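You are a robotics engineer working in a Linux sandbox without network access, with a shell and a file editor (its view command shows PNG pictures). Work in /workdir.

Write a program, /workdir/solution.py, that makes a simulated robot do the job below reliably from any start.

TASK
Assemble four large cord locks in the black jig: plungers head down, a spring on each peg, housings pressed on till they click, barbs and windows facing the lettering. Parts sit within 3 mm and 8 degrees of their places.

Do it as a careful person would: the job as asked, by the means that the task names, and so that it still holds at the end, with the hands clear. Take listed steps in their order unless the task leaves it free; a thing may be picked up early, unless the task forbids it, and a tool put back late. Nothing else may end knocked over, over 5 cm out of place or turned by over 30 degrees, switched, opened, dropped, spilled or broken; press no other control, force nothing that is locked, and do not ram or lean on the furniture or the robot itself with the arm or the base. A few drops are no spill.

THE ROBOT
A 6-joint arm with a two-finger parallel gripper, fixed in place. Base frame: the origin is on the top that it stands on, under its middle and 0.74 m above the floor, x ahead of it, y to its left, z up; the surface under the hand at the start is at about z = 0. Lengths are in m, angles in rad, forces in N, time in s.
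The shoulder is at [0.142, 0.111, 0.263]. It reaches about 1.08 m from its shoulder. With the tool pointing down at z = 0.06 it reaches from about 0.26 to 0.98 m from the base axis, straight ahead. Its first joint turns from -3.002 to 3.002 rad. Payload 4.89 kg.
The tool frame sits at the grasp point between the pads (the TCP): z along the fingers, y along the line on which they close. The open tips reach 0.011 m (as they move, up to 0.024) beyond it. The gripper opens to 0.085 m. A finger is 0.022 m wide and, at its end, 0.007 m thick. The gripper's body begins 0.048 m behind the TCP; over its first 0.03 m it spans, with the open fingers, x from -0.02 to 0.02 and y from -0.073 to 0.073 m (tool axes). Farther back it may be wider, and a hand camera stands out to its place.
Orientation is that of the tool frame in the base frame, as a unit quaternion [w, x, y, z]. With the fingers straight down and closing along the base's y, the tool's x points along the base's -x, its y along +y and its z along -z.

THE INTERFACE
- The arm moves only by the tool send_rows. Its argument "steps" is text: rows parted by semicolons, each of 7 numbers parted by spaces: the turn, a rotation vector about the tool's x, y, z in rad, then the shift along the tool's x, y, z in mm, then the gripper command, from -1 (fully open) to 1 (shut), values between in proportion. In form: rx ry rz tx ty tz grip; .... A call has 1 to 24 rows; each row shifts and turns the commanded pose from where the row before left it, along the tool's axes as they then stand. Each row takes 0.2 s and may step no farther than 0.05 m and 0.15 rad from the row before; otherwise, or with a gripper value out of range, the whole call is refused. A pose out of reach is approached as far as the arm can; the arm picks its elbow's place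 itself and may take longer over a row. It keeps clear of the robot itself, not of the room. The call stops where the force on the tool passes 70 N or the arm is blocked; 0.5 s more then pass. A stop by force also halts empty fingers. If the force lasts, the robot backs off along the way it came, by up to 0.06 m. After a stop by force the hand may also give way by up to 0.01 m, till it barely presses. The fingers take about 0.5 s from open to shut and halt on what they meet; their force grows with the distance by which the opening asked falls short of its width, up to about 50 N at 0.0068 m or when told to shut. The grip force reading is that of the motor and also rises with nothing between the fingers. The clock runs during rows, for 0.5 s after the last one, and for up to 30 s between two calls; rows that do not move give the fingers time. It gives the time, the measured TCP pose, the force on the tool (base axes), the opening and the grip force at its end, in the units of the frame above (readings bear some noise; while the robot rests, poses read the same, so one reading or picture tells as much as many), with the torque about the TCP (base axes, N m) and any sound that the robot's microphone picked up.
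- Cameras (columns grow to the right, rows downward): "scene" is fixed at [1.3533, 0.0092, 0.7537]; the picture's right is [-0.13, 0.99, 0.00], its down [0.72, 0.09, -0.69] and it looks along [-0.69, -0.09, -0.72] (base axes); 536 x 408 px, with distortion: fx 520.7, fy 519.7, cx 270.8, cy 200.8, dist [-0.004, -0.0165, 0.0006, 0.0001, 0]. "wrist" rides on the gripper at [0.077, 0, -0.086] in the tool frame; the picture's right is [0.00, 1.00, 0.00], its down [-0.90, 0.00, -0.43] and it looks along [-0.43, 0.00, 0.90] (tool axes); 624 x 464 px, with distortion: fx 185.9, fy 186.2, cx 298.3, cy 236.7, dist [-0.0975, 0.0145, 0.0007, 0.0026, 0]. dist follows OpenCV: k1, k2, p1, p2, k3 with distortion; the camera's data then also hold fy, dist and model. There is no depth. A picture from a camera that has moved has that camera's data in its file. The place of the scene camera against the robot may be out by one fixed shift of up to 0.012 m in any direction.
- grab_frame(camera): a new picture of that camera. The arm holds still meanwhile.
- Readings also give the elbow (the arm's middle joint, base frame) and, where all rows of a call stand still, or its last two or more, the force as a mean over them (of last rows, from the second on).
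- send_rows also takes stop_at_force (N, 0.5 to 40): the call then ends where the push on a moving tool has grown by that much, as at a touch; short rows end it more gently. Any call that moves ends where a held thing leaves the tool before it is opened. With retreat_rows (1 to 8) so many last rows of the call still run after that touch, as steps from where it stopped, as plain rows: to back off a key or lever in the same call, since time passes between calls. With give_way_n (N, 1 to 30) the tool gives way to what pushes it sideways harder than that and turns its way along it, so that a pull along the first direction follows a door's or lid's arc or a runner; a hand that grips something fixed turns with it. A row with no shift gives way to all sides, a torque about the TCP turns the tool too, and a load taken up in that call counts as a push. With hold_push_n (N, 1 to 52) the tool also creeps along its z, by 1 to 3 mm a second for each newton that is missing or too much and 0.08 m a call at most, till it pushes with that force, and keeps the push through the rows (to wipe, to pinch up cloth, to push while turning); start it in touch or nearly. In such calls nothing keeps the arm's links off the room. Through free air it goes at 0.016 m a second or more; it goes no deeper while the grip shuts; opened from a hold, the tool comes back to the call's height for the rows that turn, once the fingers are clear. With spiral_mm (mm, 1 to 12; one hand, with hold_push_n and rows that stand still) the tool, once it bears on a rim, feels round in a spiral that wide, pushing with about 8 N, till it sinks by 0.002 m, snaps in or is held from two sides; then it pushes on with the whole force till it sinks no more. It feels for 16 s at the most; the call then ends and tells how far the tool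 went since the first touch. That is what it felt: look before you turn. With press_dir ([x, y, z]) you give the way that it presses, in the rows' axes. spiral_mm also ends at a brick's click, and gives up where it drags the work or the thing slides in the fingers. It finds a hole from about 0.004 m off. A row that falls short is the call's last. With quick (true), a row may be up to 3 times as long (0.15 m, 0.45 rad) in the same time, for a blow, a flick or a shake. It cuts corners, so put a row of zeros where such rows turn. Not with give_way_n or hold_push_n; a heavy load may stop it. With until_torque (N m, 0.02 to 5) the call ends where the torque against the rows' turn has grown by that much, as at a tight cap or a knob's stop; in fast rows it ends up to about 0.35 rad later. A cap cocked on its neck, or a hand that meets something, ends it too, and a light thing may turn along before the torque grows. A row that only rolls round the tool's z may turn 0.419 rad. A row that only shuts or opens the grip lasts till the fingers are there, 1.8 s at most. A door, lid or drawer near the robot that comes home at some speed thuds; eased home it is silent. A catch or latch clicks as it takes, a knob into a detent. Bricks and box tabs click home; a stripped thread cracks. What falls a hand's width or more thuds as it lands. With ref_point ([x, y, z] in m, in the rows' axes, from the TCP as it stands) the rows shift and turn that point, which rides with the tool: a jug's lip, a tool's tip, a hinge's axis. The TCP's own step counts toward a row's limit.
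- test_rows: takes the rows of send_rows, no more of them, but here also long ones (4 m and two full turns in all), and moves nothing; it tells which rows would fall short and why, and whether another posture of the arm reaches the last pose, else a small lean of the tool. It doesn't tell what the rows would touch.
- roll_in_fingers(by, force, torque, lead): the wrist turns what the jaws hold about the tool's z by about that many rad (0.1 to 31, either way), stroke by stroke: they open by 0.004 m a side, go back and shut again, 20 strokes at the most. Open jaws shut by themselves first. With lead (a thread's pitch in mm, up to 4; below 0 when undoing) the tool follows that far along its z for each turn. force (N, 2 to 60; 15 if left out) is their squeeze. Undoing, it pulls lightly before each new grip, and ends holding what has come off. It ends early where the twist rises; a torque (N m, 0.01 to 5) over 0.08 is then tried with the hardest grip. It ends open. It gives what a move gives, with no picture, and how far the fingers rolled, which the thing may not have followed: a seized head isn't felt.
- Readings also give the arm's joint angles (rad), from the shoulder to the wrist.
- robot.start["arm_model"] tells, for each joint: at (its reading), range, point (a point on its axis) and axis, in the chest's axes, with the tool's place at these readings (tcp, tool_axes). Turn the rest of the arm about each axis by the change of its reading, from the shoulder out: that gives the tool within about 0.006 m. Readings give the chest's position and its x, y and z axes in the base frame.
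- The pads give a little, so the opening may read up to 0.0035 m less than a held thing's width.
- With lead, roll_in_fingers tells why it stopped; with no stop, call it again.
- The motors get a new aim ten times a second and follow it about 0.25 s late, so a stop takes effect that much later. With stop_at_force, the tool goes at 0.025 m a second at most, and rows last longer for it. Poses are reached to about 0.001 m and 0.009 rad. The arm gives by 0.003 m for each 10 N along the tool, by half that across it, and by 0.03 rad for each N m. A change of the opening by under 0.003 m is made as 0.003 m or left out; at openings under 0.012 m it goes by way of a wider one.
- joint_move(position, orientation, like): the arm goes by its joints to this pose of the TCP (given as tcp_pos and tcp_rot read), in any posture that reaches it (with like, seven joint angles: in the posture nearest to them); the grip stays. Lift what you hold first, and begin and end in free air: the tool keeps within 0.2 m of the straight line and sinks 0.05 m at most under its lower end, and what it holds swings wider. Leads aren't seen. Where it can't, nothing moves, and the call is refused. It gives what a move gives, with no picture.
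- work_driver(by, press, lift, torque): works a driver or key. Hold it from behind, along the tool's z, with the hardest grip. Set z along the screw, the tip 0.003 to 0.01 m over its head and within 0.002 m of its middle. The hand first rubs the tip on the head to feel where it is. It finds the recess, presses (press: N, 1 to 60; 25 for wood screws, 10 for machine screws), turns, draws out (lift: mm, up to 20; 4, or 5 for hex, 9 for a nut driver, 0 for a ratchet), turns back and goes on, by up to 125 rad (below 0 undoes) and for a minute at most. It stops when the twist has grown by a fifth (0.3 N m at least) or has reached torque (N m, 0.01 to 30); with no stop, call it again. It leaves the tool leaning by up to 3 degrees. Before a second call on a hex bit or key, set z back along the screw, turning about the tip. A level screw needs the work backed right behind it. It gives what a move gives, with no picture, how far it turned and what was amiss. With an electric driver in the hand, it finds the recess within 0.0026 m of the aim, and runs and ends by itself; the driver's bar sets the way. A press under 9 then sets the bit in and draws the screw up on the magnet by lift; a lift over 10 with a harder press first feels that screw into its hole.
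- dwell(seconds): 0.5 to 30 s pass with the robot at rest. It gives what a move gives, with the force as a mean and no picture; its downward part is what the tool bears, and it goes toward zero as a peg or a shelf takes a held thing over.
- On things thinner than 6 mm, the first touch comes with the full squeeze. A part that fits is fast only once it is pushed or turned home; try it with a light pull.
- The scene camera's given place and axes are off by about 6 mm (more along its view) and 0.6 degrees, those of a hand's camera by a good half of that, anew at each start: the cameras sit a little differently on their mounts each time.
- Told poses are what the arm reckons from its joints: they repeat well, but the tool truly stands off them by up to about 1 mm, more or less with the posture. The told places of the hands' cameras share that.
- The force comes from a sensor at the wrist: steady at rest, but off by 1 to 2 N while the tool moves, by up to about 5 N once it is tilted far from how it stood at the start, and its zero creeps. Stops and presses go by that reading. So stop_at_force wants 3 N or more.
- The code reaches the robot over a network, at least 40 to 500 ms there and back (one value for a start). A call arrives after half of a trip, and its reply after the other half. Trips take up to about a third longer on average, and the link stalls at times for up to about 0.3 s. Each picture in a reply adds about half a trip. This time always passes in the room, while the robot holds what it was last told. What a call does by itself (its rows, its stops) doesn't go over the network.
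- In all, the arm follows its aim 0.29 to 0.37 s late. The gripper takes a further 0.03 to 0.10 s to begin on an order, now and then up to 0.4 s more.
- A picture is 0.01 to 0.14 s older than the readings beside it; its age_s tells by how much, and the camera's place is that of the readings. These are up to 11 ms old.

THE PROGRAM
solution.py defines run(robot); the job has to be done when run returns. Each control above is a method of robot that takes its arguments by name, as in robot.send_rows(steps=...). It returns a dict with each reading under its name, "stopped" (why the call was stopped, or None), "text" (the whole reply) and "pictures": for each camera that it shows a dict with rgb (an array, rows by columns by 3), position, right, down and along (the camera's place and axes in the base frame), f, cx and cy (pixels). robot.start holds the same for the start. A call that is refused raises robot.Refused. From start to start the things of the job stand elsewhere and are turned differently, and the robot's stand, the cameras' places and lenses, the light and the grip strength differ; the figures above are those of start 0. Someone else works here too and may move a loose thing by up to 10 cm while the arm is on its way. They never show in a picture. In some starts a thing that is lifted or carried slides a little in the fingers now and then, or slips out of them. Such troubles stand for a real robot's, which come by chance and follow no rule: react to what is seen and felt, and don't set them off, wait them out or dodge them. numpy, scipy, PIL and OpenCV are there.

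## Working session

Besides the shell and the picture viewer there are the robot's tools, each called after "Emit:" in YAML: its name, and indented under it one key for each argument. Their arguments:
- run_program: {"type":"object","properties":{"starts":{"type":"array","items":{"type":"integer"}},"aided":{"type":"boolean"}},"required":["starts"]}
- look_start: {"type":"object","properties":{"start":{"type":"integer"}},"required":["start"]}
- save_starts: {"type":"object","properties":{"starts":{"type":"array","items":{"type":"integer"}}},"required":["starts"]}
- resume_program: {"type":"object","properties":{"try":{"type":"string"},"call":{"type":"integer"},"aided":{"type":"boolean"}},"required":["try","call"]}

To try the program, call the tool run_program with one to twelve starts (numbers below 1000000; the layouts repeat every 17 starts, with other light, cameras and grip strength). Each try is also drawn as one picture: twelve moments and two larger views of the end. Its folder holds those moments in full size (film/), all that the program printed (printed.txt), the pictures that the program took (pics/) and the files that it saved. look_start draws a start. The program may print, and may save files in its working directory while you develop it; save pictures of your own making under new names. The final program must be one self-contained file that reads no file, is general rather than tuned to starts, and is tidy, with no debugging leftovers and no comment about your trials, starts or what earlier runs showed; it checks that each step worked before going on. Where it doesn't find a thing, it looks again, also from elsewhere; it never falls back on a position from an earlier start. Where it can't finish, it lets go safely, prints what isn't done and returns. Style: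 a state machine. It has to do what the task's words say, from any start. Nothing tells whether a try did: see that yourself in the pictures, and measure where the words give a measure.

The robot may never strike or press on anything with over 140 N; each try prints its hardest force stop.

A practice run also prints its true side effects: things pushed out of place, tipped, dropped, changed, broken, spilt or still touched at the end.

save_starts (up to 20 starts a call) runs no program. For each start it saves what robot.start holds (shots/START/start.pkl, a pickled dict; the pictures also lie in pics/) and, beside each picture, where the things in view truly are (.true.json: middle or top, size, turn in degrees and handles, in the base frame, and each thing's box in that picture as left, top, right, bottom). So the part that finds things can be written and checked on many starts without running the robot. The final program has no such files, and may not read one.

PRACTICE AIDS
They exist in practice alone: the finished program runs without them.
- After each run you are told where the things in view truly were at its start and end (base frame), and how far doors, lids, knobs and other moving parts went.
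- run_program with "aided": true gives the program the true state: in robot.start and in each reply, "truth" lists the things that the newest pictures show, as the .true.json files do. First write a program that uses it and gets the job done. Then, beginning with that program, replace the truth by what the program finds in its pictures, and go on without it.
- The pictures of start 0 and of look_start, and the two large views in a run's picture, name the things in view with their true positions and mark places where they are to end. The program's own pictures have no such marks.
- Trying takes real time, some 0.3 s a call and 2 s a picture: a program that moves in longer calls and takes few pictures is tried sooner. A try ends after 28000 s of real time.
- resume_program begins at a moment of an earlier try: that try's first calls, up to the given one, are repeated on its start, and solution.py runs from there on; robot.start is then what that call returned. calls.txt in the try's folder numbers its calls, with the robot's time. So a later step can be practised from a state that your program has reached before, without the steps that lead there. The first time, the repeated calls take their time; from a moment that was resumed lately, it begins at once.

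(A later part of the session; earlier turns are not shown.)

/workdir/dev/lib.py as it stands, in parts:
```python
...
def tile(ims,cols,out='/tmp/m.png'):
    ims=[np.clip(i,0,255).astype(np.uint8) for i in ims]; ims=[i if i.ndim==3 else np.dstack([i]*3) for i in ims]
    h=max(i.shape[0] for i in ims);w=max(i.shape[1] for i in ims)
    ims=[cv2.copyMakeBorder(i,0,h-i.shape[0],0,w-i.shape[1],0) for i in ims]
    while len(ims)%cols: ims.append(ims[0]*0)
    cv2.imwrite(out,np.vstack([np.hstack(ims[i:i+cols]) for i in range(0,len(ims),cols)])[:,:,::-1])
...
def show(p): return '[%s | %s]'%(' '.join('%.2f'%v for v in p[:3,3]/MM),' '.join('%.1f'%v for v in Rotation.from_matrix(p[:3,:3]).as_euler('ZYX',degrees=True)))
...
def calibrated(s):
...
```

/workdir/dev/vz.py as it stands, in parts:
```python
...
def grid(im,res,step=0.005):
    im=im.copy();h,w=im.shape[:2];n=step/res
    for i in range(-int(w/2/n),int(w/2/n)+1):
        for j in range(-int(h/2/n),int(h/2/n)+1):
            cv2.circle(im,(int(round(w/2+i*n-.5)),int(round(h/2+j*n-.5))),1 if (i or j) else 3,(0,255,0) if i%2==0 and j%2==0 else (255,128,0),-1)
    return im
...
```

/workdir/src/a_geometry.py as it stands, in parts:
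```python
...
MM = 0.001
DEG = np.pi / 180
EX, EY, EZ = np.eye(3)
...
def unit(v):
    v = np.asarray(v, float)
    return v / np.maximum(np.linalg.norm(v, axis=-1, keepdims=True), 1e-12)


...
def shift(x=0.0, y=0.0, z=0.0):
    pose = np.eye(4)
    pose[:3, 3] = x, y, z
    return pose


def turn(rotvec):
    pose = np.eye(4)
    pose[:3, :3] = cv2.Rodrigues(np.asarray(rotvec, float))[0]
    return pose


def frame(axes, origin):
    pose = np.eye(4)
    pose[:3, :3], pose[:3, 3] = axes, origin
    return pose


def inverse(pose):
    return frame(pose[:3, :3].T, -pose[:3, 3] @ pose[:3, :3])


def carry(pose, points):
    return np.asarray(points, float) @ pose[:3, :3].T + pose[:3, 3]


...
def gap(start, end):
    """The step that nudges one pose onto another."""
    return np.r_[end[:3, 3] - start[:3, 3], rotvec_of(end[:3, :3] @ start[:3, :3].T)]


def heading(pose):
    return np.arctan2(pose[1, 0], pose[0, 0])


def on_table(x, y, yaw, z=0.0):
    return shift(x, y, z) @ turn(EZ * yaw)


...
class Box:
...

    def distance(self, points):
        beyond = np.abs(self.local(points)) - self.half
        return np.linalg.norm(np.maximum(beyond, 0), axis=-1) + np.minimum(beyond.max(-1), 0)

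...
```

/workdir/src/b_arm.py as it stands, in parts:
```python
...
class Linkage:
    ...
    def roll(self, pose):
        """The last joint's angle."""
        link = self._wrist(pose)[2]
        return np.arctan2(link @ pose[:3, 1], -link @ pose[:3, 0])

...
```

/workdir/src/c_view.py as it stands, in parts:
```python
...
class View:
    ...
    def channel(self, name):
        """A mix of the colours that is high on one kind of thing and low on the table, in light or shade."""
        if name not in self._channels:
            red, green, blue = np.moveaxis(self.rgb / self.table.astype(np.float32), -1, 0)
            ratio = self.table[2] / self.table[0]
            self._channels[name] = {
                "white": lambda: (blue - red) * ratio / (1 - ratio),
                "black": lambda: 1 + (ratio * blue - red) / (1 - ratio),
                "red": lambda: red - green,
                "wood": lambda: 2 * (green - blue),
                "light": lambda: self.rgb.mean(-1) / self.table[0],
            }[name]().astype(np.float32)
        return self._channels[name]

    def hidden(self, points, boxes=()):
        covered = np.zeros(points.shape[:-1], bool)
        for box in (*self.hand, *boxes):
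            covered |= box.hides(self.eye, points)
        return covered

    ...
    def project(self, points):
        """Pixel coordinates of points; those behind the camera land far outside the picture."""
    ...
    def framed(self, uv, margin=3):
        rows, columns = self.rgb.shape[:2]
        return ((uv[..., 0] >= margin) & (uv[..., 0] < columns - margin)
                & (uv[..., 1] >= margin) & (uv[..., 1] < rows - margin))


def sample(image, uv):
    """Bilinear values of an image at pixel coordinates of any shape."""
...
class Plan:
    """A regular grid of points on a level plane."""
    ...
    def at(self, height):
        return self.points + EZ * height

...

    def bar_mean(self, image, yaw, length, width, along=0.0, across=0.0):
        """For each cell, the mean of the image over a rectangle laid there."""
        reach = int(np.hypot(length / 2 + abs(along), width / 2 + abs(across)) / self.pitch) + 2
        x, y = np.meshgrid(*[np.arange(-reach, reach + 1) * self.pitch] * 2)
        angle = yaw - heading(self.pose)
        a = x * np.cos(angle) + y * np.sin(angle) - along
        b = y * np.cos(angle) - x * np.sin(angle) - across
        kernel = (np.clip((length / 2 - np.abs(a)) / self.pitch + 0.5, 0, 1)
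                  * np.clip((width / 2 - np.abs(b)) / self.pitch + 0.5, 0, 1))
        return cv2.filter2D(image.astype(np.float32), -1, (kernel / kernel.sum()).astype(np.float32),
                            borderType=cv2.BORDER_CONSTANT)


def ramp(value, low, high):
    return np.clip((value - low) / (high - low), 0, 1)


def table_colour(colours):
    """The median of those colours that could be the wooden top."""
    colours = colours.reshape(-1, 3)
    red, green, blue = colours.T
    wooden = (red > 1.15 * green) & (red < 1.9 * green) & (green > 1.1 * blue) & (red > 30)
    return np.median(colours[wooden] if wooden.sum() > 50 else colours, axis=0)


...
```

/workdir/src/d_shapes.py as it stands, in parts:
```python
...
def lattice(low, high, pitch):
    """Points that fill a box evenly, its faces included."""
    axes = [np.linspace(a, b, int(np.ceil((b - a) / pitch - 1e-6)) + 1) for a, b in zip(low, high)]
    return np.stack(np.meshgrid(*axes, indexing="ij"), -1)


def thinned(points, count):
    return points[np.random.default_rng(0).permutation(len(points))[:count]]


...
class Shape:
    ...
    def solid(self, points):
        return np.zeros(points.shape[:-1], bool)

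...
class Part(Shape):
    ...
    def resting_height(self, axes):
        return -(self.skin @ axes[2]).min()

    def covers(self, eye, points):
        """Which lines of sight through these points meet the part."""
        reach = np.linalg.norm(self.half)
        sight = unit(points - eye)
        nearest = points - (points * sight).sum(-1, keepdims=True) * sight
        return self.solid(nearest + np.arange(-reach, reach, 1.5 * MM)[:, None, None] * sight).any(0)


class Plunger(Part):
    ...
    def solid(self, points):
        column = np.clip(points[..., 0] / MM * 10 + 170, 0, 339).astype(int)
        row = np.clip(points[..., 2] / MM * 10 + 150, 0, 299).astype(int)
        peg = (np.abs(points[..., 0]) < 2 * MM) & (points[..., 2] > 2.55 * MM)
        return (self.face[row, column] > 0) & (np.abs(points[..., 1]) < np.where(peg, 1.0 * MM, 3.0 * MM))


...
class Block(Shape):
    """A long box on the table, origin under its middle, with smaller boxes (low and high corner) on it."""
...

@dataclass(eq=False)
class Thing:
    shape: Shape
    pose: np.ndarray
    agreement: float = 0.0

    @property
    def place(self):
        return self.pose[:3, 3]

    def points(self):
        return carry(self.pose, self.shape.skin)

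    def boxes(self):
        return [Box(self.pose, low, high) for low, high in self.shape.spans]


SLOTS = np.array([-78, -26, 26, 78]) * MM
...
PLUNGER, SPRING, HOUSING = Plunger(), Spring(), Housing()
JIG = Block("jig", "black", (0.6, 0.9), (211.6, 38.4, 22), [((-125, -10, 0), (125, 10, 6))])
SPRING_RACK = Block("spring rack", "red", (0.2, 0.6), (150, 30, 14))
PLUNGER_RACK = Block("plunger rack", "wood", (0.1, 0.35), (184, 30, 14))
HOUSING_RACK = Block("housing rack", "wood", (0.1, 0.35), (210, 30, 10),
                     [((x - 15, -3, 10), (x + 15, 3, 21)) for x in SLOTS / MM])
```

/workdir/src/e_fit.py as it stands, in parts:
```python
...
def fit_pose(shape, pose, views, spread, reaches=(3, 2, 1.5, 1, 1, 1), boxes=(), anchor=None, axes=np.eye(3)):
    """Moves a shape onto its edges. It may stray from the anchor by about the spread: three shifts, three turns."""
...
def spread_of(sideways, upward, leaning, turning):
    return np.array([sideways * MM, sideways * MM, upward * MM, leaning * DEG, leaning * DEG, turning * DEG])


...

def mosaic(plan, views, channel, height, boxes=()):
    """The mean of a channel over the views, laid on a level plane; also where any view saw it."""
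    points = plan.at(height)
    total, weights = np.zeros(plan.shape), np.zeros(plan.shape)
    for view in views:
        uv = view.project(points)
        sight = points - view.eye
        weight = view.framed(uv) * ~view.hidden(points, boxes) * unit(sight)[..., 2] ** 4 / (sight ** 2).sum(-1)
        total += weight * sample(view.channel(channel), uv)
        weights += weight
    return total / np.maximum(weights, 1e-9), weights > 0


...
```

View /tmp/m.png

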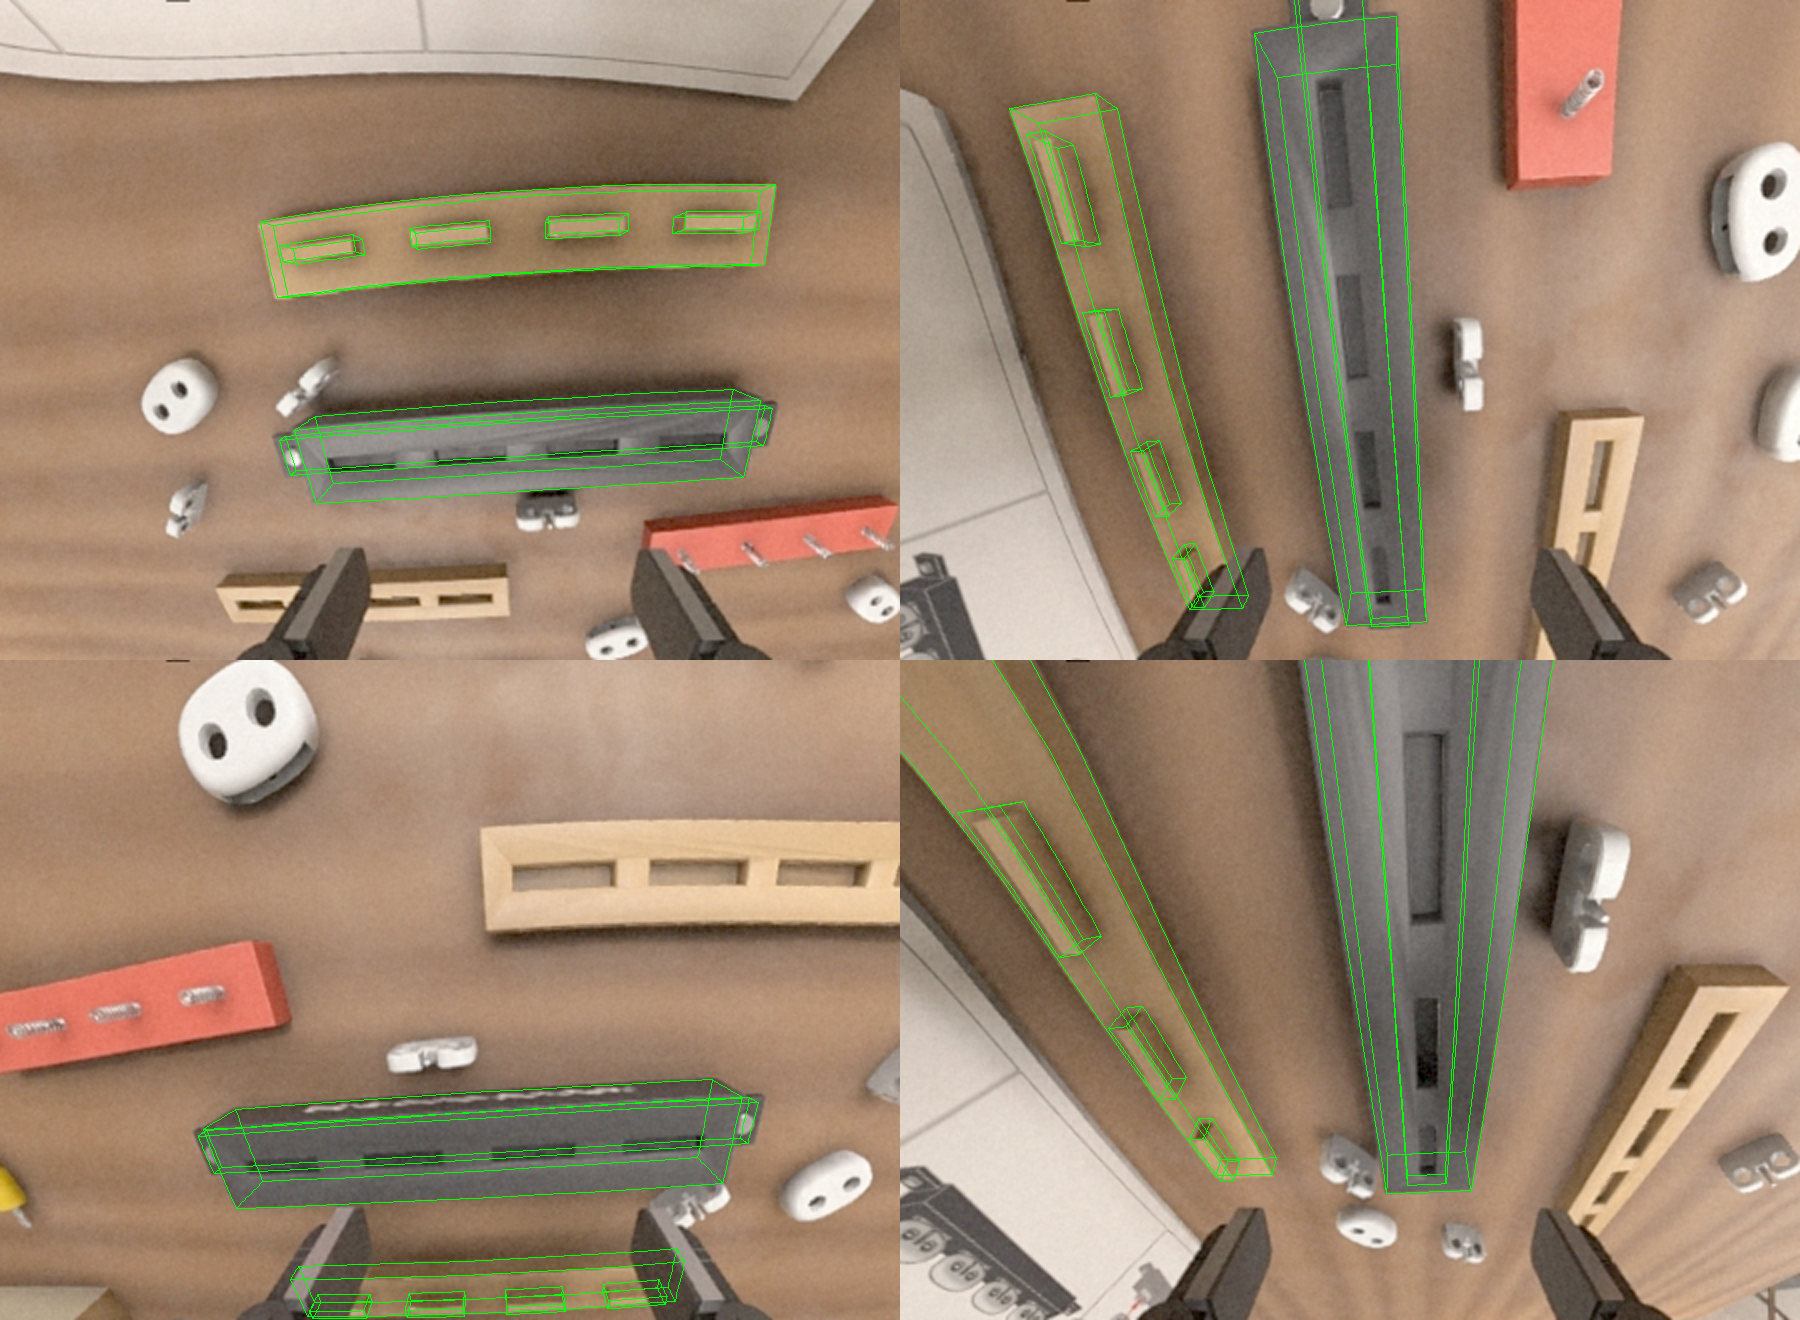

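```bash
cd /workdir && python - <<'E'
p='/workdir/src/d_shapes.py'; s=open(p).read()
s=s.replace('''@dataclass(eq=False)
class Thing:''','''class WoodenRack(Block):
    """Its shaded sides look like the table, so the outline is that of its top."""

    def __init__(self, name, size, extras=()):
        super().__init__(name, "wood", (0.1, 0.35), size, extras)
        self.rim = self.rim[self.rim[:, 2, 2] > 0.5]

    def outline(self, eye):
        points, side, _ = self.rim.transpose(1, 0, 2)
        outward = unit(np.cross(points - eye, np.cross(side, EZ)))
        return points, outward * np.sign((outward * side).sum(1, keepdims=True))


@dataclass(eq=False)
class Thing:''')
s=s.replace('''PLUNGER_RACK = Block("plunger rack", "wood", (0.1, 0.35), (184, 30, 14))
HOUSING_RACK = Block("housing rack", "wood", (0.1, 0.35), (210, 30, 10),
                     [((x - 15, -3, 10), (x + 15, 3, 21)) for x in SLOTS / MM])''','''PLUNGER_RACK = WoodenRack("plunger rack", (184, 30, 14))
HOUSING_RACK = WoodenRack("housing rack", (210, 30, 10), [((x - 15, -3, 10), (x + 15, 3, 21)) for x in SLOTS / MM])''')
s=s.replace("[((-125, -10, 0), (125, 10, 6))]","[((-128, -12, 0), (128, 12, 5))]")
open(p,'w').write(s)
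p='/workdir/src/e_fit.py'; s=open(p).read()
i=s.index('def mosaic'); s=s[:i]
open(p,'w').write(s)
p='/workdir/src/c_view.py'; s=open(p).read()
s=s.replace('''                "light": lambda: self.rgb.mean(-1) / self.table[0],
''','''                "light": lambda: self.rgb.mean(-1) / self.table[0],
                "speck": lambda: ramp(without_sheen(self.channel("white")), 0.05, 0.4),
                "foreign": lambda: np.hypot((blue - red) / 0.3, (green - 0.6 * red - 0.4 * blue) / 0.06) / (red + 0.1),
''')
s=s.replace('''def table_colour(colours):''','''def without_sheen(white):
    """Takes the broad gleam of the table's varnish out of the white channel."""
    small = np.clip(white[::4, ::4] * 100 + 100, 70, 130).astype(np.uint8)
    sheen = cv2.resize(cv2.medianBlur(small, 25).astype(np.float32), white.shape[::-1])
    return white - (sheen - 100) / 100


def table_colour(colours):''')
s=s.replace('''    @property
    def pose(self):
        return self.told''','''    def look_up(self, channel, points, boxes=()):
        """A channel's values where these points appear; nan for those out of sight or seen at too flat an angle."""
        uv = self.project(points)
        seen = self.framed(uv) & (unit(points - self.eye)[..., 2] < -0.5) & ~self.hidden(points, boxes)
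        return np.where(seen, sample(self.channel(channel), uv), np.nan)

    @property
    def pose(self):
        return self.told''')
open(p,'w').write(s)
E
cat > src/f_scene.py <<'E'
# ---------------------------------------------------------------- finding things on the table

def mosaic(views, channel, points, boxes=()):
    """The least and the mean value that the views have for these points; nan where none sees them."""
    values = np.array([view.look_up(channel, points, boxes) for view in views])
    count = np.isfinite(values).sum(0)
    return np.fmin.reduce(values), np.nansum(values, 0) / np.where(count, count, np.nan)


def find_bars(block, plan, views, yaws, count=1):
    """The places on the plan that a long block's colour fills best, each with how well."""
    image = ramp(np.nan_to_num(mosaic(views, block.channel, plan.at(block.size[2] - 2 * MM))[1]), *block.tone)
    if block.channel == "wood":
        image *= ramp(np.nan_to_num(mosaic(views, "white", plan.at(block.size[2]))[1]), 0.5, 0.3)
        image *= ramp(np.nan_to_num(mosaic(views, "wood", plan.at(block.size[2]))[1]), 1.2, 0.9)
    length, width = block.size[:2]
    scores = []
    for yaw in yaws:
        inner = plan.bar_mean(image, yaw, length, width)
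        sides = (plan.bar_mean(image, yaw, length, width + 0.024) * (width + 0.024) - inner * width) / 0.024
        ends = (plan.bar_mean(image, yaw, length + 0.06, width) * (length + 0.06) - inner * length) / 0.06
        scores.append(inner - 0.7 * sides - 0.3 * ends)
    best, which = np.max(scores, 0), np.argmax(scores, 0)
    found = []
    for _ in range(count):
        cell = np.unravel_index(best.argmax(), best.shape)
        pose = on_table(*plan.points[cell][:2], yaws[which[cell]])
        found.append((best[cell], pose))
        best[Box(pose, (-length, -width, -1), (length, width, 1)).distance(plan.points) < 0] = 0
    return found


def fit_block(block, pose, views, boxes=()):
    return fit_pose(block, pose, views, spread_of(10, 0.1, 0.05, 5), (6, 4, 3, 2, 1.5, 1.5), boxes)


def find_racks(plan, views, boxes):
    yaws = np.arange(0, 180, 3) * DEG
    racks = [fit_block(SPRING_RACK, pose, views, boxes)
             for score, pose in find_bars(SPRING_RACK, plan, views, yaws) if score > 0.4]
    for score, pose in find_bars(PLUNGER_RACK, plan, views, yaws, count=2):
        if score > 0.2:
            tries = [fit_block(block, pose @ shift(along), views, boxes)
                     for block, along in [(PLUNGER_RACK, 0)] + [(HOUSING_RACK, a * MM) for a in (-10, 0, 10)]]
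            racks.append(max(tries, key=lambda rack: rack.agreement))
    return racks


def disc(radius, pitch):
    return cv2.getStructuringElement(cv2.MORPH_ELLIPSE, (2 * round(radius / pitch) + 1,) * 2)


def find_leaflet(plan, views, near):
    """The leaning board, as a box: it rises from that edge of a broad pale patch that lies nearest to a point."""
    pale = (np.nan_to_num(mosaic(views, "white", plan.at(0))[0]) > 0.4).astype(np.uint8)
    pale = cv2.morphologyEx(pale, cv2.MORPH_OPEN, disc(6 * MM, plan.pitch))
    pale = cv2.morphologyEx(pale, cv2.MORPH_CLOSE, disc(6 * MM, plan.pitch))
    feet = []
    for contour in cv2.findContours(pale, cv2.RETR_EXTERNAL, cv2.CHAIN_APPROX_SIMPLE)[0]:
        if cv2.contourArea(contour) * plan.pitch ** 2 > 0.015:
            column, row = cv2.approxPolyDP(contour, 8 * MM / plan.pitch, True)[:, 0].T
            corners = plan.points[row, column]
            for a, b in zip(corners, np.roll(corners, 1, 0)):
                length = np.linalg.norm(b - a)
                if length > 0.12:
                    nearest = a + np.clip((near - a) @ unit(b - a), 0, length) * unit(b - a)
                    feet.append((np.linalg.norm(nearest - near), length, a, b))
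    if not feet:
        return None
    _, length, a, b = min(feet, key=lambda foot: foot[0])
    away = unit(np.cross(b - a, EZ))
    away *= np.sign(away @ (a - near))
    reach = 0.22 + max(0.42 - length, 0) / 2
    return Box(on_table(*(a + b)[:2] / 2, np.arctan2(away[1], away[0])) @ turn(-EY * 61 * DEG), (0, -reach, -0.3), (0.31, reach, 0))


def orientations(shape):
    """Ways that a part can stand or lie on a level top, and ways that it can lean on something."""
    yaws = np.arange(0, 360, 12) * DEG
    level = [turn(EZ * yaw) for yaw in yaws[:15]] + [turn(EZ * yaw) @ turn(EX * np.pi / 2) for yaw in yaws]
    spins = np.arange(0, 360 if shape is PLUNGER else 180, 22.5) * DEG
    leaning = [turn(EZ * yaw) @ turn(EX * (90 - lean) * DEG) @ turn(EY * spin)
               for lean, count in ((20, 8), (40, 12), (60, 16), (78, 18))
               for yaw in np.arange(count) * 2 * np.pi / count for spin in spins]
    return np.array(level)[:, :3, :3], np.array(leaning)[:, :3, :3]


class WhitePatch:
    """The space around a white speck, with how white the views see each place in it."""
    PITCH = 1.5 * MM

    def __init__(self, centre, ground, views, boxes, others):
        self.centre, self.ground, self.boxes, self.others = centre, ground, boxes, others
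        self.views = sorted((view for view in views if np.isfinite(view.look_up("speck", centre[None], boxes)[0])),
                            key=lambda view: np.linalg.norm(view.eye - centre))[:6]
        self.low = np.r_[centre[:2] - 48 * MM, ground - 6 * MM]
        self.grid = lattice(self.low, self.low + np.array([96, 96, 57]) * MM, self.PITCH)
        least, mean = mosaic(self.views, "speck", self.grid, boxes)
        self.white = np.nan_to_num((least + mean) / 2, nan=0.25).astype(np.float32)
        for other in others:
            self.white[other.shape.solid(carry(inverse(other.pose), self.grid))] = 0.25
        self.white[self.grid[..., 2] < ground] = 0.25

    def guesses(self, shape, turns, count):
        """The poses in which the shape is white inside and not outside, the best few that differ."""
        column = self.white[:, :, 4:].max(2)
        near = np.linalg.norm(self.grid[:, :, 0, :2] - self.centre[:2], axis=-1) < 20 * MM
        cells = thinned(np.argwhere(near & (column > 0.5 * column[near].max())), 200)
        strides = np.array(self.white.strides) // self.white.itemsize
        flat, bases = self.white.ravel(), cells @ strides[:2]
        rated = []
        for axes in turns:
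            height = self.ground + shape.resting_height(axes)
            core, shell = (np.rint((points @ axes.T + EZ * (height - self.low[2])) / self.PITCH).astype(int) @ strides
                           for points in (shape.core, shape.shell))
            score = flat[bases[:, None] + core].mean(1) - flat[bases[:, None] + shell].mean(1)
            rated.append((score.max(), frame(axes, np.r_[self.grid[(*cells[score.argmax()], 0)][:2], height])))
        chosen = []
        for _, pose in sorted(rated, key=lambda entry: -entry[0])[:12 * count]:
            if all(np.linalg.norm(gap(pose @ flip, other)[3:]) > 25 * DEG for other in chosen for flip in shape.flips):
                chosen.append(pose)
        return chosen[:count]

    def overlap(self, thing):
        """How well the part's silhouettes and the white in the pictures cover each other."""
        both = either = 0.0
        to_part = inverse(thing.pose)
        for view in self.views[:4]:
            sight = unit(thing.place - view.eye)
            across = unit(np.cross(sight, EX))
            reach = np.linalg.norm(thing.shape.half) + 6 * MM
            window = lattice((-reach,) * 2, (reach,) * 2, reach / 18).reshape(-1, 2)
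            points = thing.place + window[np.hypot(*window.T) < reach] @ [across, np.cross(sight, across)]
            white = view.look_up("speck", points)
            inside = thing.shape.covers(carry(to_part, view.eye), carry(to_part, points))
            usable = np.isfinite(white) & ~view.hidden(points, self.boxes)
            usable &= inside | ~view.hidden(points + 0.1 * unit(points - view.eye), self.boxes[:2])
            for other in self.others:
                if np.linalg.norm(other.place - thing.place) < 0.06:
                    back = inverse(other.pose)
                    usable &= inside | ~other.shape.covers(carry(back, view.eye), carry(back, points))
            both += (white * inside)[usable].sum()
            either += np.maximum(white, inside)[usable].sum()
        return both / (either + 1)

    def best_part(self, shapes):
        """The part and pose that explain the patch best, with a merit between 0 and 1."""
        best = (0.0, None)
        for leaning in (False, True):
            if best[0] > 0.72 or not self.views:
                break
            spread = spread_of(4, 2, 25, 25) if leaning else spread_of(4, 0.5, 1, 15)
            for shape in shapes:
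                for pose in self.guesses(shape, orientations(shape)[leaning], 4 if leaning else 2):
                    thing = fit_pose(shape, pose, self.views, spread, boxes=self.boxes)
                    merit = np.sqrt(thing.agreement * self.overlap(thing)) - 0.04 * leaning
                    DEBUG.append((merit, thing, leaning))
                    best = max(best, (merit, thing), key=lambda entry: entry[0])
        return best


DEBUG = []


def find_parts(plan, views, blocks, allowed, shapes=(PLUNGER, HOUSING)):
    """The loose parts on those cells of the plan that are allowed, with their merits."""
    boxes = [box for block in blocks for box in block.boxes()]
    levels = plan.points + EZ * np.array([7, 13, 20])[:, None, None, None] * MM
    white = np.nan_to_num(mosaic(views, "speck", levels, boxes)[0]).max(0) * allowed
    white = cv2.GaussianBlur(white.astype(np.float32), (0, 0), 3.5 * MM / plan.pitch)
    found = []
    for _ in range(30):
        cell = np.unravel_index(white.argmax(), white.shape)
        if white[cell] < 0.15:
            break
        centre = plan.points[cell] + EZ * 0.012
        merit, thing = WhitePatch(centre, 0.0, views, boxes, [part for _, part in found]).best_part(shapes)
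        print('   peak', centre / MM, '%.2f' % white[cell], thing and thing.shape.name, '%.2f' % merit) if VERBOSE else 0
        white[np.linalg.norm(plan.points - plan.points[cell], axis=-1) < 14 * MM] = 0
        if merit > 0.35:
            found.append((merit, thing))
            white[plan.footprint(thing.points(), 9 * MM)] = 0
    return found


VERBOSE = False
E
python - <<'E'
p='/workdir/src/c_view.py'; s=open(p).read()
s=s.replace('''    def bar_mean(''','''    def footprint(self, points, margin):
        """The cells under the convex hull of the points, and within a margin of it."""
        mask = np.zeros(self.shape, np.uint8)
        hull = cv2.convexHull(np.rint(self.cells(points)).astype(np.int32))
        cv2.fillConvexPoly(mask, hull, 1)
        cv2.polylines(mask, [hull], True, 1, max(1, round(2 * margin / self.pitch)))
        return mask > 0

    def bar_mean(''')
open(p,'w').write(s)
p='/workdir/src/a_geometry.py'; s=open(p).read()
s=s.replace('''    def distance(self, points):''','''    def corners(self):
        return carry(self.pose, (np.indices((2, 2, 2)).reshape(3, -1).T * 2 - 1) * self.half)

    def distance(self, points):''')
open(p,'w').write(s)
E
cat > dev/t_scene.py <<'E'
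exec(open('/workdir/dev/lib.py').read())
VERBOSE=len(sys.argv)>2
for s in map(int,sys.argv[1].split(',')):
    d,m,V,jig=calibrated(s); t0=time.time()
    vs=[V[k] for k in V if k[0]=='s' or k in('c0','c2')]
    J=Thing(JIG,jig); plan=Plan(jig,(-.42,-.33),(.42,.33),3*MM)
    racks=find_racks(plan,vs,J.boxes()); t1=time.time()
    L=find_leaflet(plan,vs,J.place)
    allowed=~plan.footprint(J.points(),2*MM)&~plan.footprint(L.corners()[L.corners()[:,2]>-.01],5*MM)
    found=find_parts(plan,vs,[J]+racks,allowed); t2=time.time()
    print('start',s,'%.1f %.1f s'%(t1-t0,t2-t1),'leaflet',L.half,show(L.pose@shift(-L.half[0],0,L.half[2])),[(t['centre'],t['yaw']) for t in d['truth'] if t['name']=='leaflet'])
    for r in racks:
        t=[t for t in d['truth'] if t['name']==r.shape.name][0]
        print('  ',r.shape.name,(r.place-t['centre'])[:2]/MM,'%.1f %.2f'%((heading(r.pose)/DEG-t['yaw']+90)%180-90,r.agreement),end=';')
    print()
    T=[t for t in d['truth'] if t['name'] in('large lock plunger','large lock housing')]
    for me,th in found:
        t=min(T,key=lambda t:np.linalg.norm(th.place-t['centre'])); c=carry(th.pose,[0,0,.0016 if th.shape is PLUNGER else 0])
        tilt=np.degrees(np.arccos(th.pose[2,2]))
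        ok=th.shape.name in t['name'] and np.linalg.norm(c-t['centre'])<.0025 and min(abs(tilt-t['tilt']),abs(180-tilt-t['tilt']) if th.shape is HOUSING else 99)<7
        if not ok or me<.6 or t['tilt'] not in (0,90): print('   ','ok ' if ok else 'BAD',th.shape.name,'%.2f %.2f'%(me,th.agreement),(c-t['centre'])/MM,'tilt %.0f'%tilt,t['tilt'],t['name'][11:],t['centre'])
    print('    found',len(found),'merits',np.array([f[0] for f in found]))
E
python dev/t_scene.py 0,3 v
```

```text
   peak [ 919.12 -183.37   12.46] 1.00 housing 0.85
   peak [508.26 -12.05  12.43] 1.00 housing 0.82
   peak [ 400.08 -242.96   12.44] 1.00 housing 0.41
   peak [691.27   2.81  12.44] 0.99 housing 0.80
   peak [766.31  47.75  12.44] 0.99 housing 0.79
   peak [ 382.03 -299.95   12.45] 0.96 plunger 0.51
   peak [ 940.17 -123.39   12.46] 0.96 plunger 0.71
   peak [ 469.02 -312.02   12.45] 0.95 housing 0.30
   peak [ 469.03 -297.02   12.45] 0.93 housing 0.28
   peak [ 400.02 -320.96   12.45] 0.88 plunger 0.46
   peak [ 487.07 -246.03   12.45] 0.87 plunger 0.31
   peak [ 850.13 -180.32   12.46] 0.86 plunger 0.70
   peak [1045.02 -309.47   12.48] 0.86 plunger 0.25
   peak [871.29  23.66  12.44] 0.82 plunger 0.61
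   peak [ 472.08 -240.02   12.45] 0.81 housing 0.35
   peak [ 733.19 -105.23   12.45] 0.76 plunger 0.68
   peak [ 466.01 -327.02   12.45] 0.76 housing 0.29
   peak [1009.02 -309.44   12.47] 0.76 plunger 0.28
   peak [ 979.03 -306.42   12.47] 0.75 housing 0.29
   peak [ 457.08 -243.01   12.45] 0.74 plunger 0.30
   peak [ 391.01 -332.96   12.45] 0.73 housing 0.35
   peak [ 409.06 -269.97   12.45] 0.73 plunger 0.32
   peak [ 433.08 -239.99   12.44] 0.67 housing 0.32
   peak [1024.02 -309.46   12.47] 0.67 housing 0.24
   peak [ 994.03 -306.43   12.47] 0.61 plunger 0.29
   peak [ 484.06 -261.03   12.45] 0.61 housing 0.35
   peak [ 403.13 -173.97   12.44] 0.60 plunger 0.16
   peak [ 496.08 -234.04   12.45] 0.60 housing 0.33
   peak [ 964.03 -303.41   12.47] 0.59 housing 0.31
   peak [ 658.05 -276.17   12.46] 0.58 plunger 0.33
start 0 3.0 54.9 s leaflet [0.15 0.28 0.15] [904.02 -310.86 0.00 | -95.3 -61.0 -0.0] [([0.839, -0.397, 0.133], 174.0)]
   spring rack [-0.48 -0.36] 0.2 0.86;   housing rack [-1.21  2.21] 0.0 0.57;   housing rack [116.49 184.64] 2.2 0.41;
    BAD housing 0.41 0.34 [-109.53 -229.55    6.5 ] tilt 0 90 housing [0.51, -0.013, 0.007]
    BAD plunger 0.51 0.87 [-124.64 -288.62    4.37] tilt 122 90 housing [0.51, -0.013, 0.007]
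    BAD plunger 0.46 0.81 [-107.57 -289.4     3.57] tilt 41 90 housing [0.51, -0.013, 0.007]
    BAD housing 0.35 0.39 [-108.81 -312.15    6.5 ] tilt 0 90 housing [0.51, -0.013, 0.007]
    found 12 merits [0.85 0.82 0.41 0.8  0.79 0.51 0.71 0.46 0.7  0.61 0.68 0.35]
   peak [ 351.05 -243.56   12.42] 1.00 housing 0.49
   peak [ 785.99 -283.22   12.43] 1.00 housing 0.84
   peak [ 909.11 -205.41   12.42] 1.00 housing 0.44
   peak [ 435.05 -243.69   12.42] 1.00 plunger 0.34
   peak [ 369.06 -240.59   12.42] 1.00 plunger 0.37
   peak [ 885.17 -166.37   12.42] 1.00 housing 0.77
   peak [ 414.06 -240.66   12.42] 0.99 housing 0.36
   peak [ 543.21 -138.85   12.42] 0.99 housing 0.86
   peak [ 399.06 -240.63   12.42] 0.99 housing 0.37
   peak [ 350.97 -300.56   12.43] 0.99 plunger 0.50
   peak [ 416.97 -300.66   12.43] 0.97 housing 0.23
   peak [948.44  10.53  12.41] 0.97 plunger 0.52
   peak [ 419.94 -315.67   12.43] 0.95 housing 0.25
   peak [ 957.12 -202.48   12.42] 0.90 plunger 0.77
   peak [ 350.93 -324.56   12.43] 0.88 housing 0.33
   peak [ 360.01 -270.58   12.42] 0.85 plunger 0.38
   peak [ 341.91 -336.55   12.43] 0.82 housing 0.33
   peak [ 524.95 -312.83   12.43] 0.81 plunger 0.30
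   peak [ 509.95 -312.8    12.43] 0.79 plunger 0.35
   peak [777.41 -13.21  12.41] 0.78 plunger 0.56
   peak [771.29 -91.2   12.42] 0.76 plunger 0.67
   peak [ 362.98 -291.58   12.43] 0.75 plunger 0.30
   peak [ 911.95 -313.42   12.43] 0.73 plunger 0.37
   peak [ 416.92 -330.66   12.43] 0.72 plunger 0.24
   peak [ 435.03 -261.69   12.42] 0.72 housing 0.39
   peak [ 368.96 -306.59   12.43] 0.71 plunger 0.37
   peak [ 389.99 -285.62   12.43] 0.71 plunger 0.34
   peak [ 371.93 -327.59   12.43] 0.66 housing 0.29
   peak [ 668.95 -313.05   12.43] 0.66 plunger 0.28
   peak [ 686.95 -313.07   12.43] 0.66 plunger 0.28
start 3 3.2 50.0 s leaflet [0.15 0.23 0.15] [712.43 -325.11 0.00 | -90.1 -61.0 0.0] [([0.712, -0.419, 0.133], 180.0)]
   spring rack [-0.69 -0.19] -0.1 0.69;   housing rack [-2.38  1.79] -0.1 0.54;   plunger rack [ 2.   -2.56] 0.7 0.49;
    BAD housing 0.49 0.59 [-205.2   -99.96    9.08] tilt 62 90 housing [0.541, -0.141, 0.007]
    BAD housing 0.44 0.42 [ 2.89 -5.42 -1.32] tilt 63 127 housing [0.906, -0.202, 0.012]
    BAD plunger 0.37 0.51 [-190.42  -95.87    3.14] tilt 33 90 housing [0.541, -0.141, 0.007]
    BAD housing 0.36 0.27 [-110.53 -101.86    6.57] tilt 0 90 housing [0.541, -0.141, 0.007]
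    BAD housing 0.37 0.27 [-148.25  -98.9     9.27] tilt 13 90 housing [0.541, -0.141, 0.007]
    BAD plunger 0.50 0.86 [-203.32 -165.02    0.92] tilt 136 90 housing [0.541, -0.141, 0.007]
    BAD plunger 0.52 0.59 [ 0.9  -0.96  3.49] tilt 25 0 plunger [0.949, 0.012, 0.012]
    BAD plunger 0.38 0.20 [-187.08 -109.55   -4.29] tilt 90 90 housing [0.541, -0.141, 0.007]
    BAD plunger 0.35 0.72 [ -35.96 -190.98    9.76] tilt 86 90 housing [0.541, -0.141, 0.007]
    ok  plunger 0.56 0.57 [ 0.22 -0.12  0.26] tilt 0 0 plunger [0.773, -0.005, 0.012]
    BAD plunger 0.37 0.34 [121.64 -52.65  -4.23] tilt 90 90 housing [0.786, -0.284, 0.007]
    BAD housing 0.39 0.32 [ -98.4  -106.97   12.67] tilt 48 90 housing [0.541, -0.141, 0.007]
    BAD plunger 0.37 0.73 [-190.4  -159.73    6.51] tilt 135 90 housing [0.541, -0.141, 0.007]
    found 18 merits [0.49 0.84 0.44 0.37 0.77 0.36 0.86 0.37 0.5  0.52 0.77 0.38 0.35 0.56 0.67 0.37 0.39 0.37]
```

```bash
cd /workdir && python - <<'E'
p='/workdir/src/f_scene.py'; s=open(p).read()
a=s.index('def find_racks'); b=s.index('def orientations')
s=s[:a]+'''def measure_wooden_rack(pose, views, boxes):
    """The two wooden racks differ in length."""
    pose = fit_block(PLUNGER_RACK, pose, views, boxes).pose
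    strips = lattice((-0.14, -0.01, 0.011), (0.14, 0.01, 0.011), 1 * MM)[:, [0, -1], 0]
    wood = np.nan_to_num(mosaic(views, "wood", carry(pose, strips))[1]).max(1)
    runs, _ = ndimage.label(ndimage.median_filter(wood, 9) > 0.55 * np.median(wood[60:-60]))
    along = strips[runs == np.bincount(runs[60:-60]).argmax(), 0, 0]
    block = HOUSING_RACK if np.ptp(along) > 0.197 else PLUNGER_RACK
    return fit_block(block, pose @ shift(along.mean()), views, boxes)


def find_racks(plan, views, boxes):
    yaws = np.arange(0, 180, 3) * DEG
    red = [fit_block(SPRING_RACK, pose, views, boxes) for score, pose in find_bars(SPRING_RACK, plan, views, yaws) if score > 0.4]
    return red + [measure_wooden_rack(pose, views, boxes)
                  for score, pose in find_bars(PLUNGER_RACK, plan, views, yaws, count=2) if score > 0.2]


def covered_table(plan, views):
    """The cells where no view shows bare table."""
    foreign = np.nan_to_num(mosaic(views, "foreign", plan.at(0))[0], nan=2.0)
    return cv2.medianBlur(foreign.astype(np.float32), 3) > 0.9


def broad(mask, plan, radius):
    """Those patches of a mask that a disc fits into, small gaps aside."""
    mask = cv2.morphologyEx(mask.astype(np.uint8), cv2.MORPH_CLOSE, plan.disc(4 * MM))
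    return cv2.morphologyEx(mask, cv2.MORPH_OPEN, plan.disc(radius)) > 0


def find_leaflet(plan, views, near):
    """The leaning board, as a box: it rises from that edge of a broad pale patch that lies nearest to a point."""
    pale = broad(np.nan_to_num(mosaic(views, "white", plan.at(0))[0]) > 0.35, plan, 12 * MM)
    feet = []
    for contour in cv2.findContours(pale.astype(np.uint8), cv2.RETR_EXTERNAL, cv2.CHAIN_APPROX_NONE)[0]:
        if cv2.contourArea(contour) * plan.pitch ** 2 > 0.015:
            rim = plan.points[contour[:, 0, 1], contour[:, 0, 0]]
            for yaw in np.arange(0, 360, 1) * DEG:
                pose = on_table(*near[:2], yaw)
                x, y, _ = carry(inverse(pose), rim).T
                foot = np.percentile(x, 5)
                on_foot = np.abs(x - foot) < 4 * MM
                if foot > 0.03 and np.median(x) - foot < 0.25:
                    feet.append((np.sum(on_foot) * np.exp(-foot / 0.2), pose @ shift(np.median(x[on_foot])), y[on_foot]))
    if not feet:
        return None
    _, pose, along = max(feet, key=lambda foot: foot[0])
    spare = 0.015 + max(0.42 - np.ptp(along), 0)
    return Box(pose @ turn(-EY * 61 * DEG), (0, along.min() - spare, -0.1), (0.31, along.max() + spare, 0))


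'''+s[b:]
open(p,'w').write(s)
p='/workdir/src/c_view.py'; s=open(p).read()
s=s.replace('''    def footprint(''','''    def disc(self, radius):
        return cv2.getStructuringElement(cv2.MORPH_ELLIPSE, (2 * round(radius / self.pitch) + 1,) * 2)

    def grown(self, mask, margin):
        return cv2.dilate(mask.astype(np.uint8), self.disc(margin)) > 0

    def footprint(''')
s=s.replace('''        hull = cv2.convexHull(np.rint(self.cells(points)).astype(np.int32))
        cv2.fillConvexPoly(mask, hull, 1)
        cv2.polylines(mask, [hull], True, 1, max(1, round(2 * margin / self.pitch)))
        return mask > 0''','''        cv2.fillConvexPoly(mask, cv2.convexHull(np.rint(self.cells(points)).astype(np.int32)), 1)
        return self.grown(mask, margin)''')
open(p,'w').write(s)
p='/workdir/dev/t_scene.py'; s=open(p).read()
s=s.replace('''    allowed=~plan.footprint(J.points(),2*MM)&~plan.footprint(L.corners()[L.corners()[:,2]>-.01],5*MM)
''','''    cov=covered_table(plan,vs)
    known=np.any([plan.footprint(b.points(),5*MM) for b in [J]+racks],0)
    bulky=broad(cov&~known,plan,24*MM)
    allowed=~plan.footprint(J.points(),2*MM)&~plan.grown(bulky,12*MM)
    IM.append(np.dstack([cov*120+known*100,bulky*200,allowed*60])[::-1])
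''').replace("for s in map","IM=[]\nfor s in map")+"tile(IM,3)\n"
open(p,'w').write(s)
E
(python dev/t_scene.py 0,1,3,6,9 > /tmp/o1.txt & python dev/t_scene.py 11,13,14,15 > /tmp/o2.txt; wait); cat /tmp/o1.txt /tmp/o2.txt
```

```text
start 0 3.3 34.1 s leaflet [0.15 0.23 0.05] [848.68 -306.01 0.00 | -95.0 -61.0 0.0] [([0.839, -0.397, 0.133], 174.0)]
   spring rack [-0.48 -0.36] 0.2 0.86;   housing rack [-1.04 -1.43] 0.1 0.43;   plunger rack [-1.1  -1.02] 1.7 0.37;
    found 8 merits [0.85 0.82 0.8  0.79 0.71 0.7  0.61 0.68]
start 1 3.3 33.9 s leaflet [0.15 0.23 0.05] [775.65 -368.96 0.00 | -90.0 -61.0 0.0] [([0.773, -0.461, 0.133], 180.0)]
   spring rack [-0.11 -0.63] -0.3 0.88;   housing rack [-1.3  1.9] -0.1 0.56;   plunger rack [ 3.08 -2.56] 0.2 0.60;
    ok  housing 0.76 0.71 [ 0.3  -0.61 -2.03] tilt 90 84 housing [0.505, -0.118, 0.009]
    found 8 merits [0.89 0.76 0.88 0.79 0.78 0.79 0.78 0.7 ]
start 11 3.4 70.0 s leaflet [0.15 0.23 0.05] [741.86 356.86 0.00 | -44.0 -61.0 0.0] [([0.803, 0.286, 0.133], -134.0)]
   spring rack [ 0.16 -0.15] 0.6 0.82;   housing rack [-2.43  0.39] -0.1 0.51;   plunger rack [2.57 0.1 ] 0.5 0.49;
    BAD housing 0.52 0.48 [-5.44 -1.36  2.58] tilt 76 126 housing [0.652, 0.352, 0.012]
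    BAD plunger 0.48 0.47 [-1.82  3.74 -0.44] tilt 144 0 plunger [0.443, 0.7, 0.012]
    BAD housing 0.54 0.43 [ 7.76  5.34 -2.39] tilt 98 126 housing [0.652, 0.352, 0.012]
    BAD plunger 0.36 0.38 [-37.21 -80.21   3.89] tilt 91 0 plunger [0.485, 0.26, 0.012]
    BAD housing 0.38 0.37 [  -5.32 -118.96    9.36] tilt 62 0 plunger [0.485, 0.26, 0.012]
    found 11 merits [0.77 0.85 0.52 0.75 0.76 0.48 0.69 0.67 0.54 0.36 0.38]Traceback (most recent call last):
  File "/workdir/dev/t_scene.py", line 15, in <module>
    found=find_parts(plan,vs,[J]+racks,allowed); t2=time.time()
  File "/workdir/src/f_scene.py", line 188, in find_parts
    merit, thing = WhitePatch(centre, 0.0, views, boxes, [part for _, part in found]).best_part(shapes)
                   ~~~~~~~~~~^^^^^^^^^^^^^^^^^^^^^^^^^^^^^^^^^^^^^^^^^^^^^^^^^^^^^^^^
  File "/workdir/src/f_scene.py", line 109, in __init__
    least, mean = mosaic(self.views, "speck", self.grid, boxes)
                  ~~~~~~^^^^^^^^^^^^^^^^^^^^^^^^^^^^^^^^^^^^^^^
  File "/workdir/src/f_scene.py", line 7, in mosaic
    return np.fmin.reduce(values), np.nansum(values, 0) / np.where(count, count, np.nan)
           ~~~~~~~~~~~~~~^^^^^^^^
ValueError: zero-size array to reduction operation fmin which has no identity
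Traceback (most recent call last):
  File "/workdir/dev/t_scene.py", line 15, in <module>
    found=find_parts(plan,vs,[J]+racks,allowed); t2=time.time()
  File "/workdir/src/f_scene.py", line 188, in find_parts
    merit, thing = WhitePatch(centre, 0.0, views, boxes, [part for _, part in found]).best_part(shapes)
                   ~~~~~~~~~~^^^^^^^^^^^^^^^^^^^^^^^^^^^^^^^^^^^^^^^^^^^^^^^^^^^^^^^^
  File "/workdir/src/f_scene.py", line 109, in __init__
    least, mean = mosaic(self.views, "speck", self.grid, boxes)
                  ~~~~~~^^^^^^^^^^^^^^^^^^^^^^^^^^^^^^^^^^^^^^^
  File "/workdir/src/f_scene.py", line 7, in mosaic
    return np.fmin.reduce(values), np.nansum(values, 0) / np.where(count, count, np.nan)
           ~~~~~~~~~~~~~~^^^^^^^^
ValueError: zero-size array to reduction operation fmin which has no identity
```

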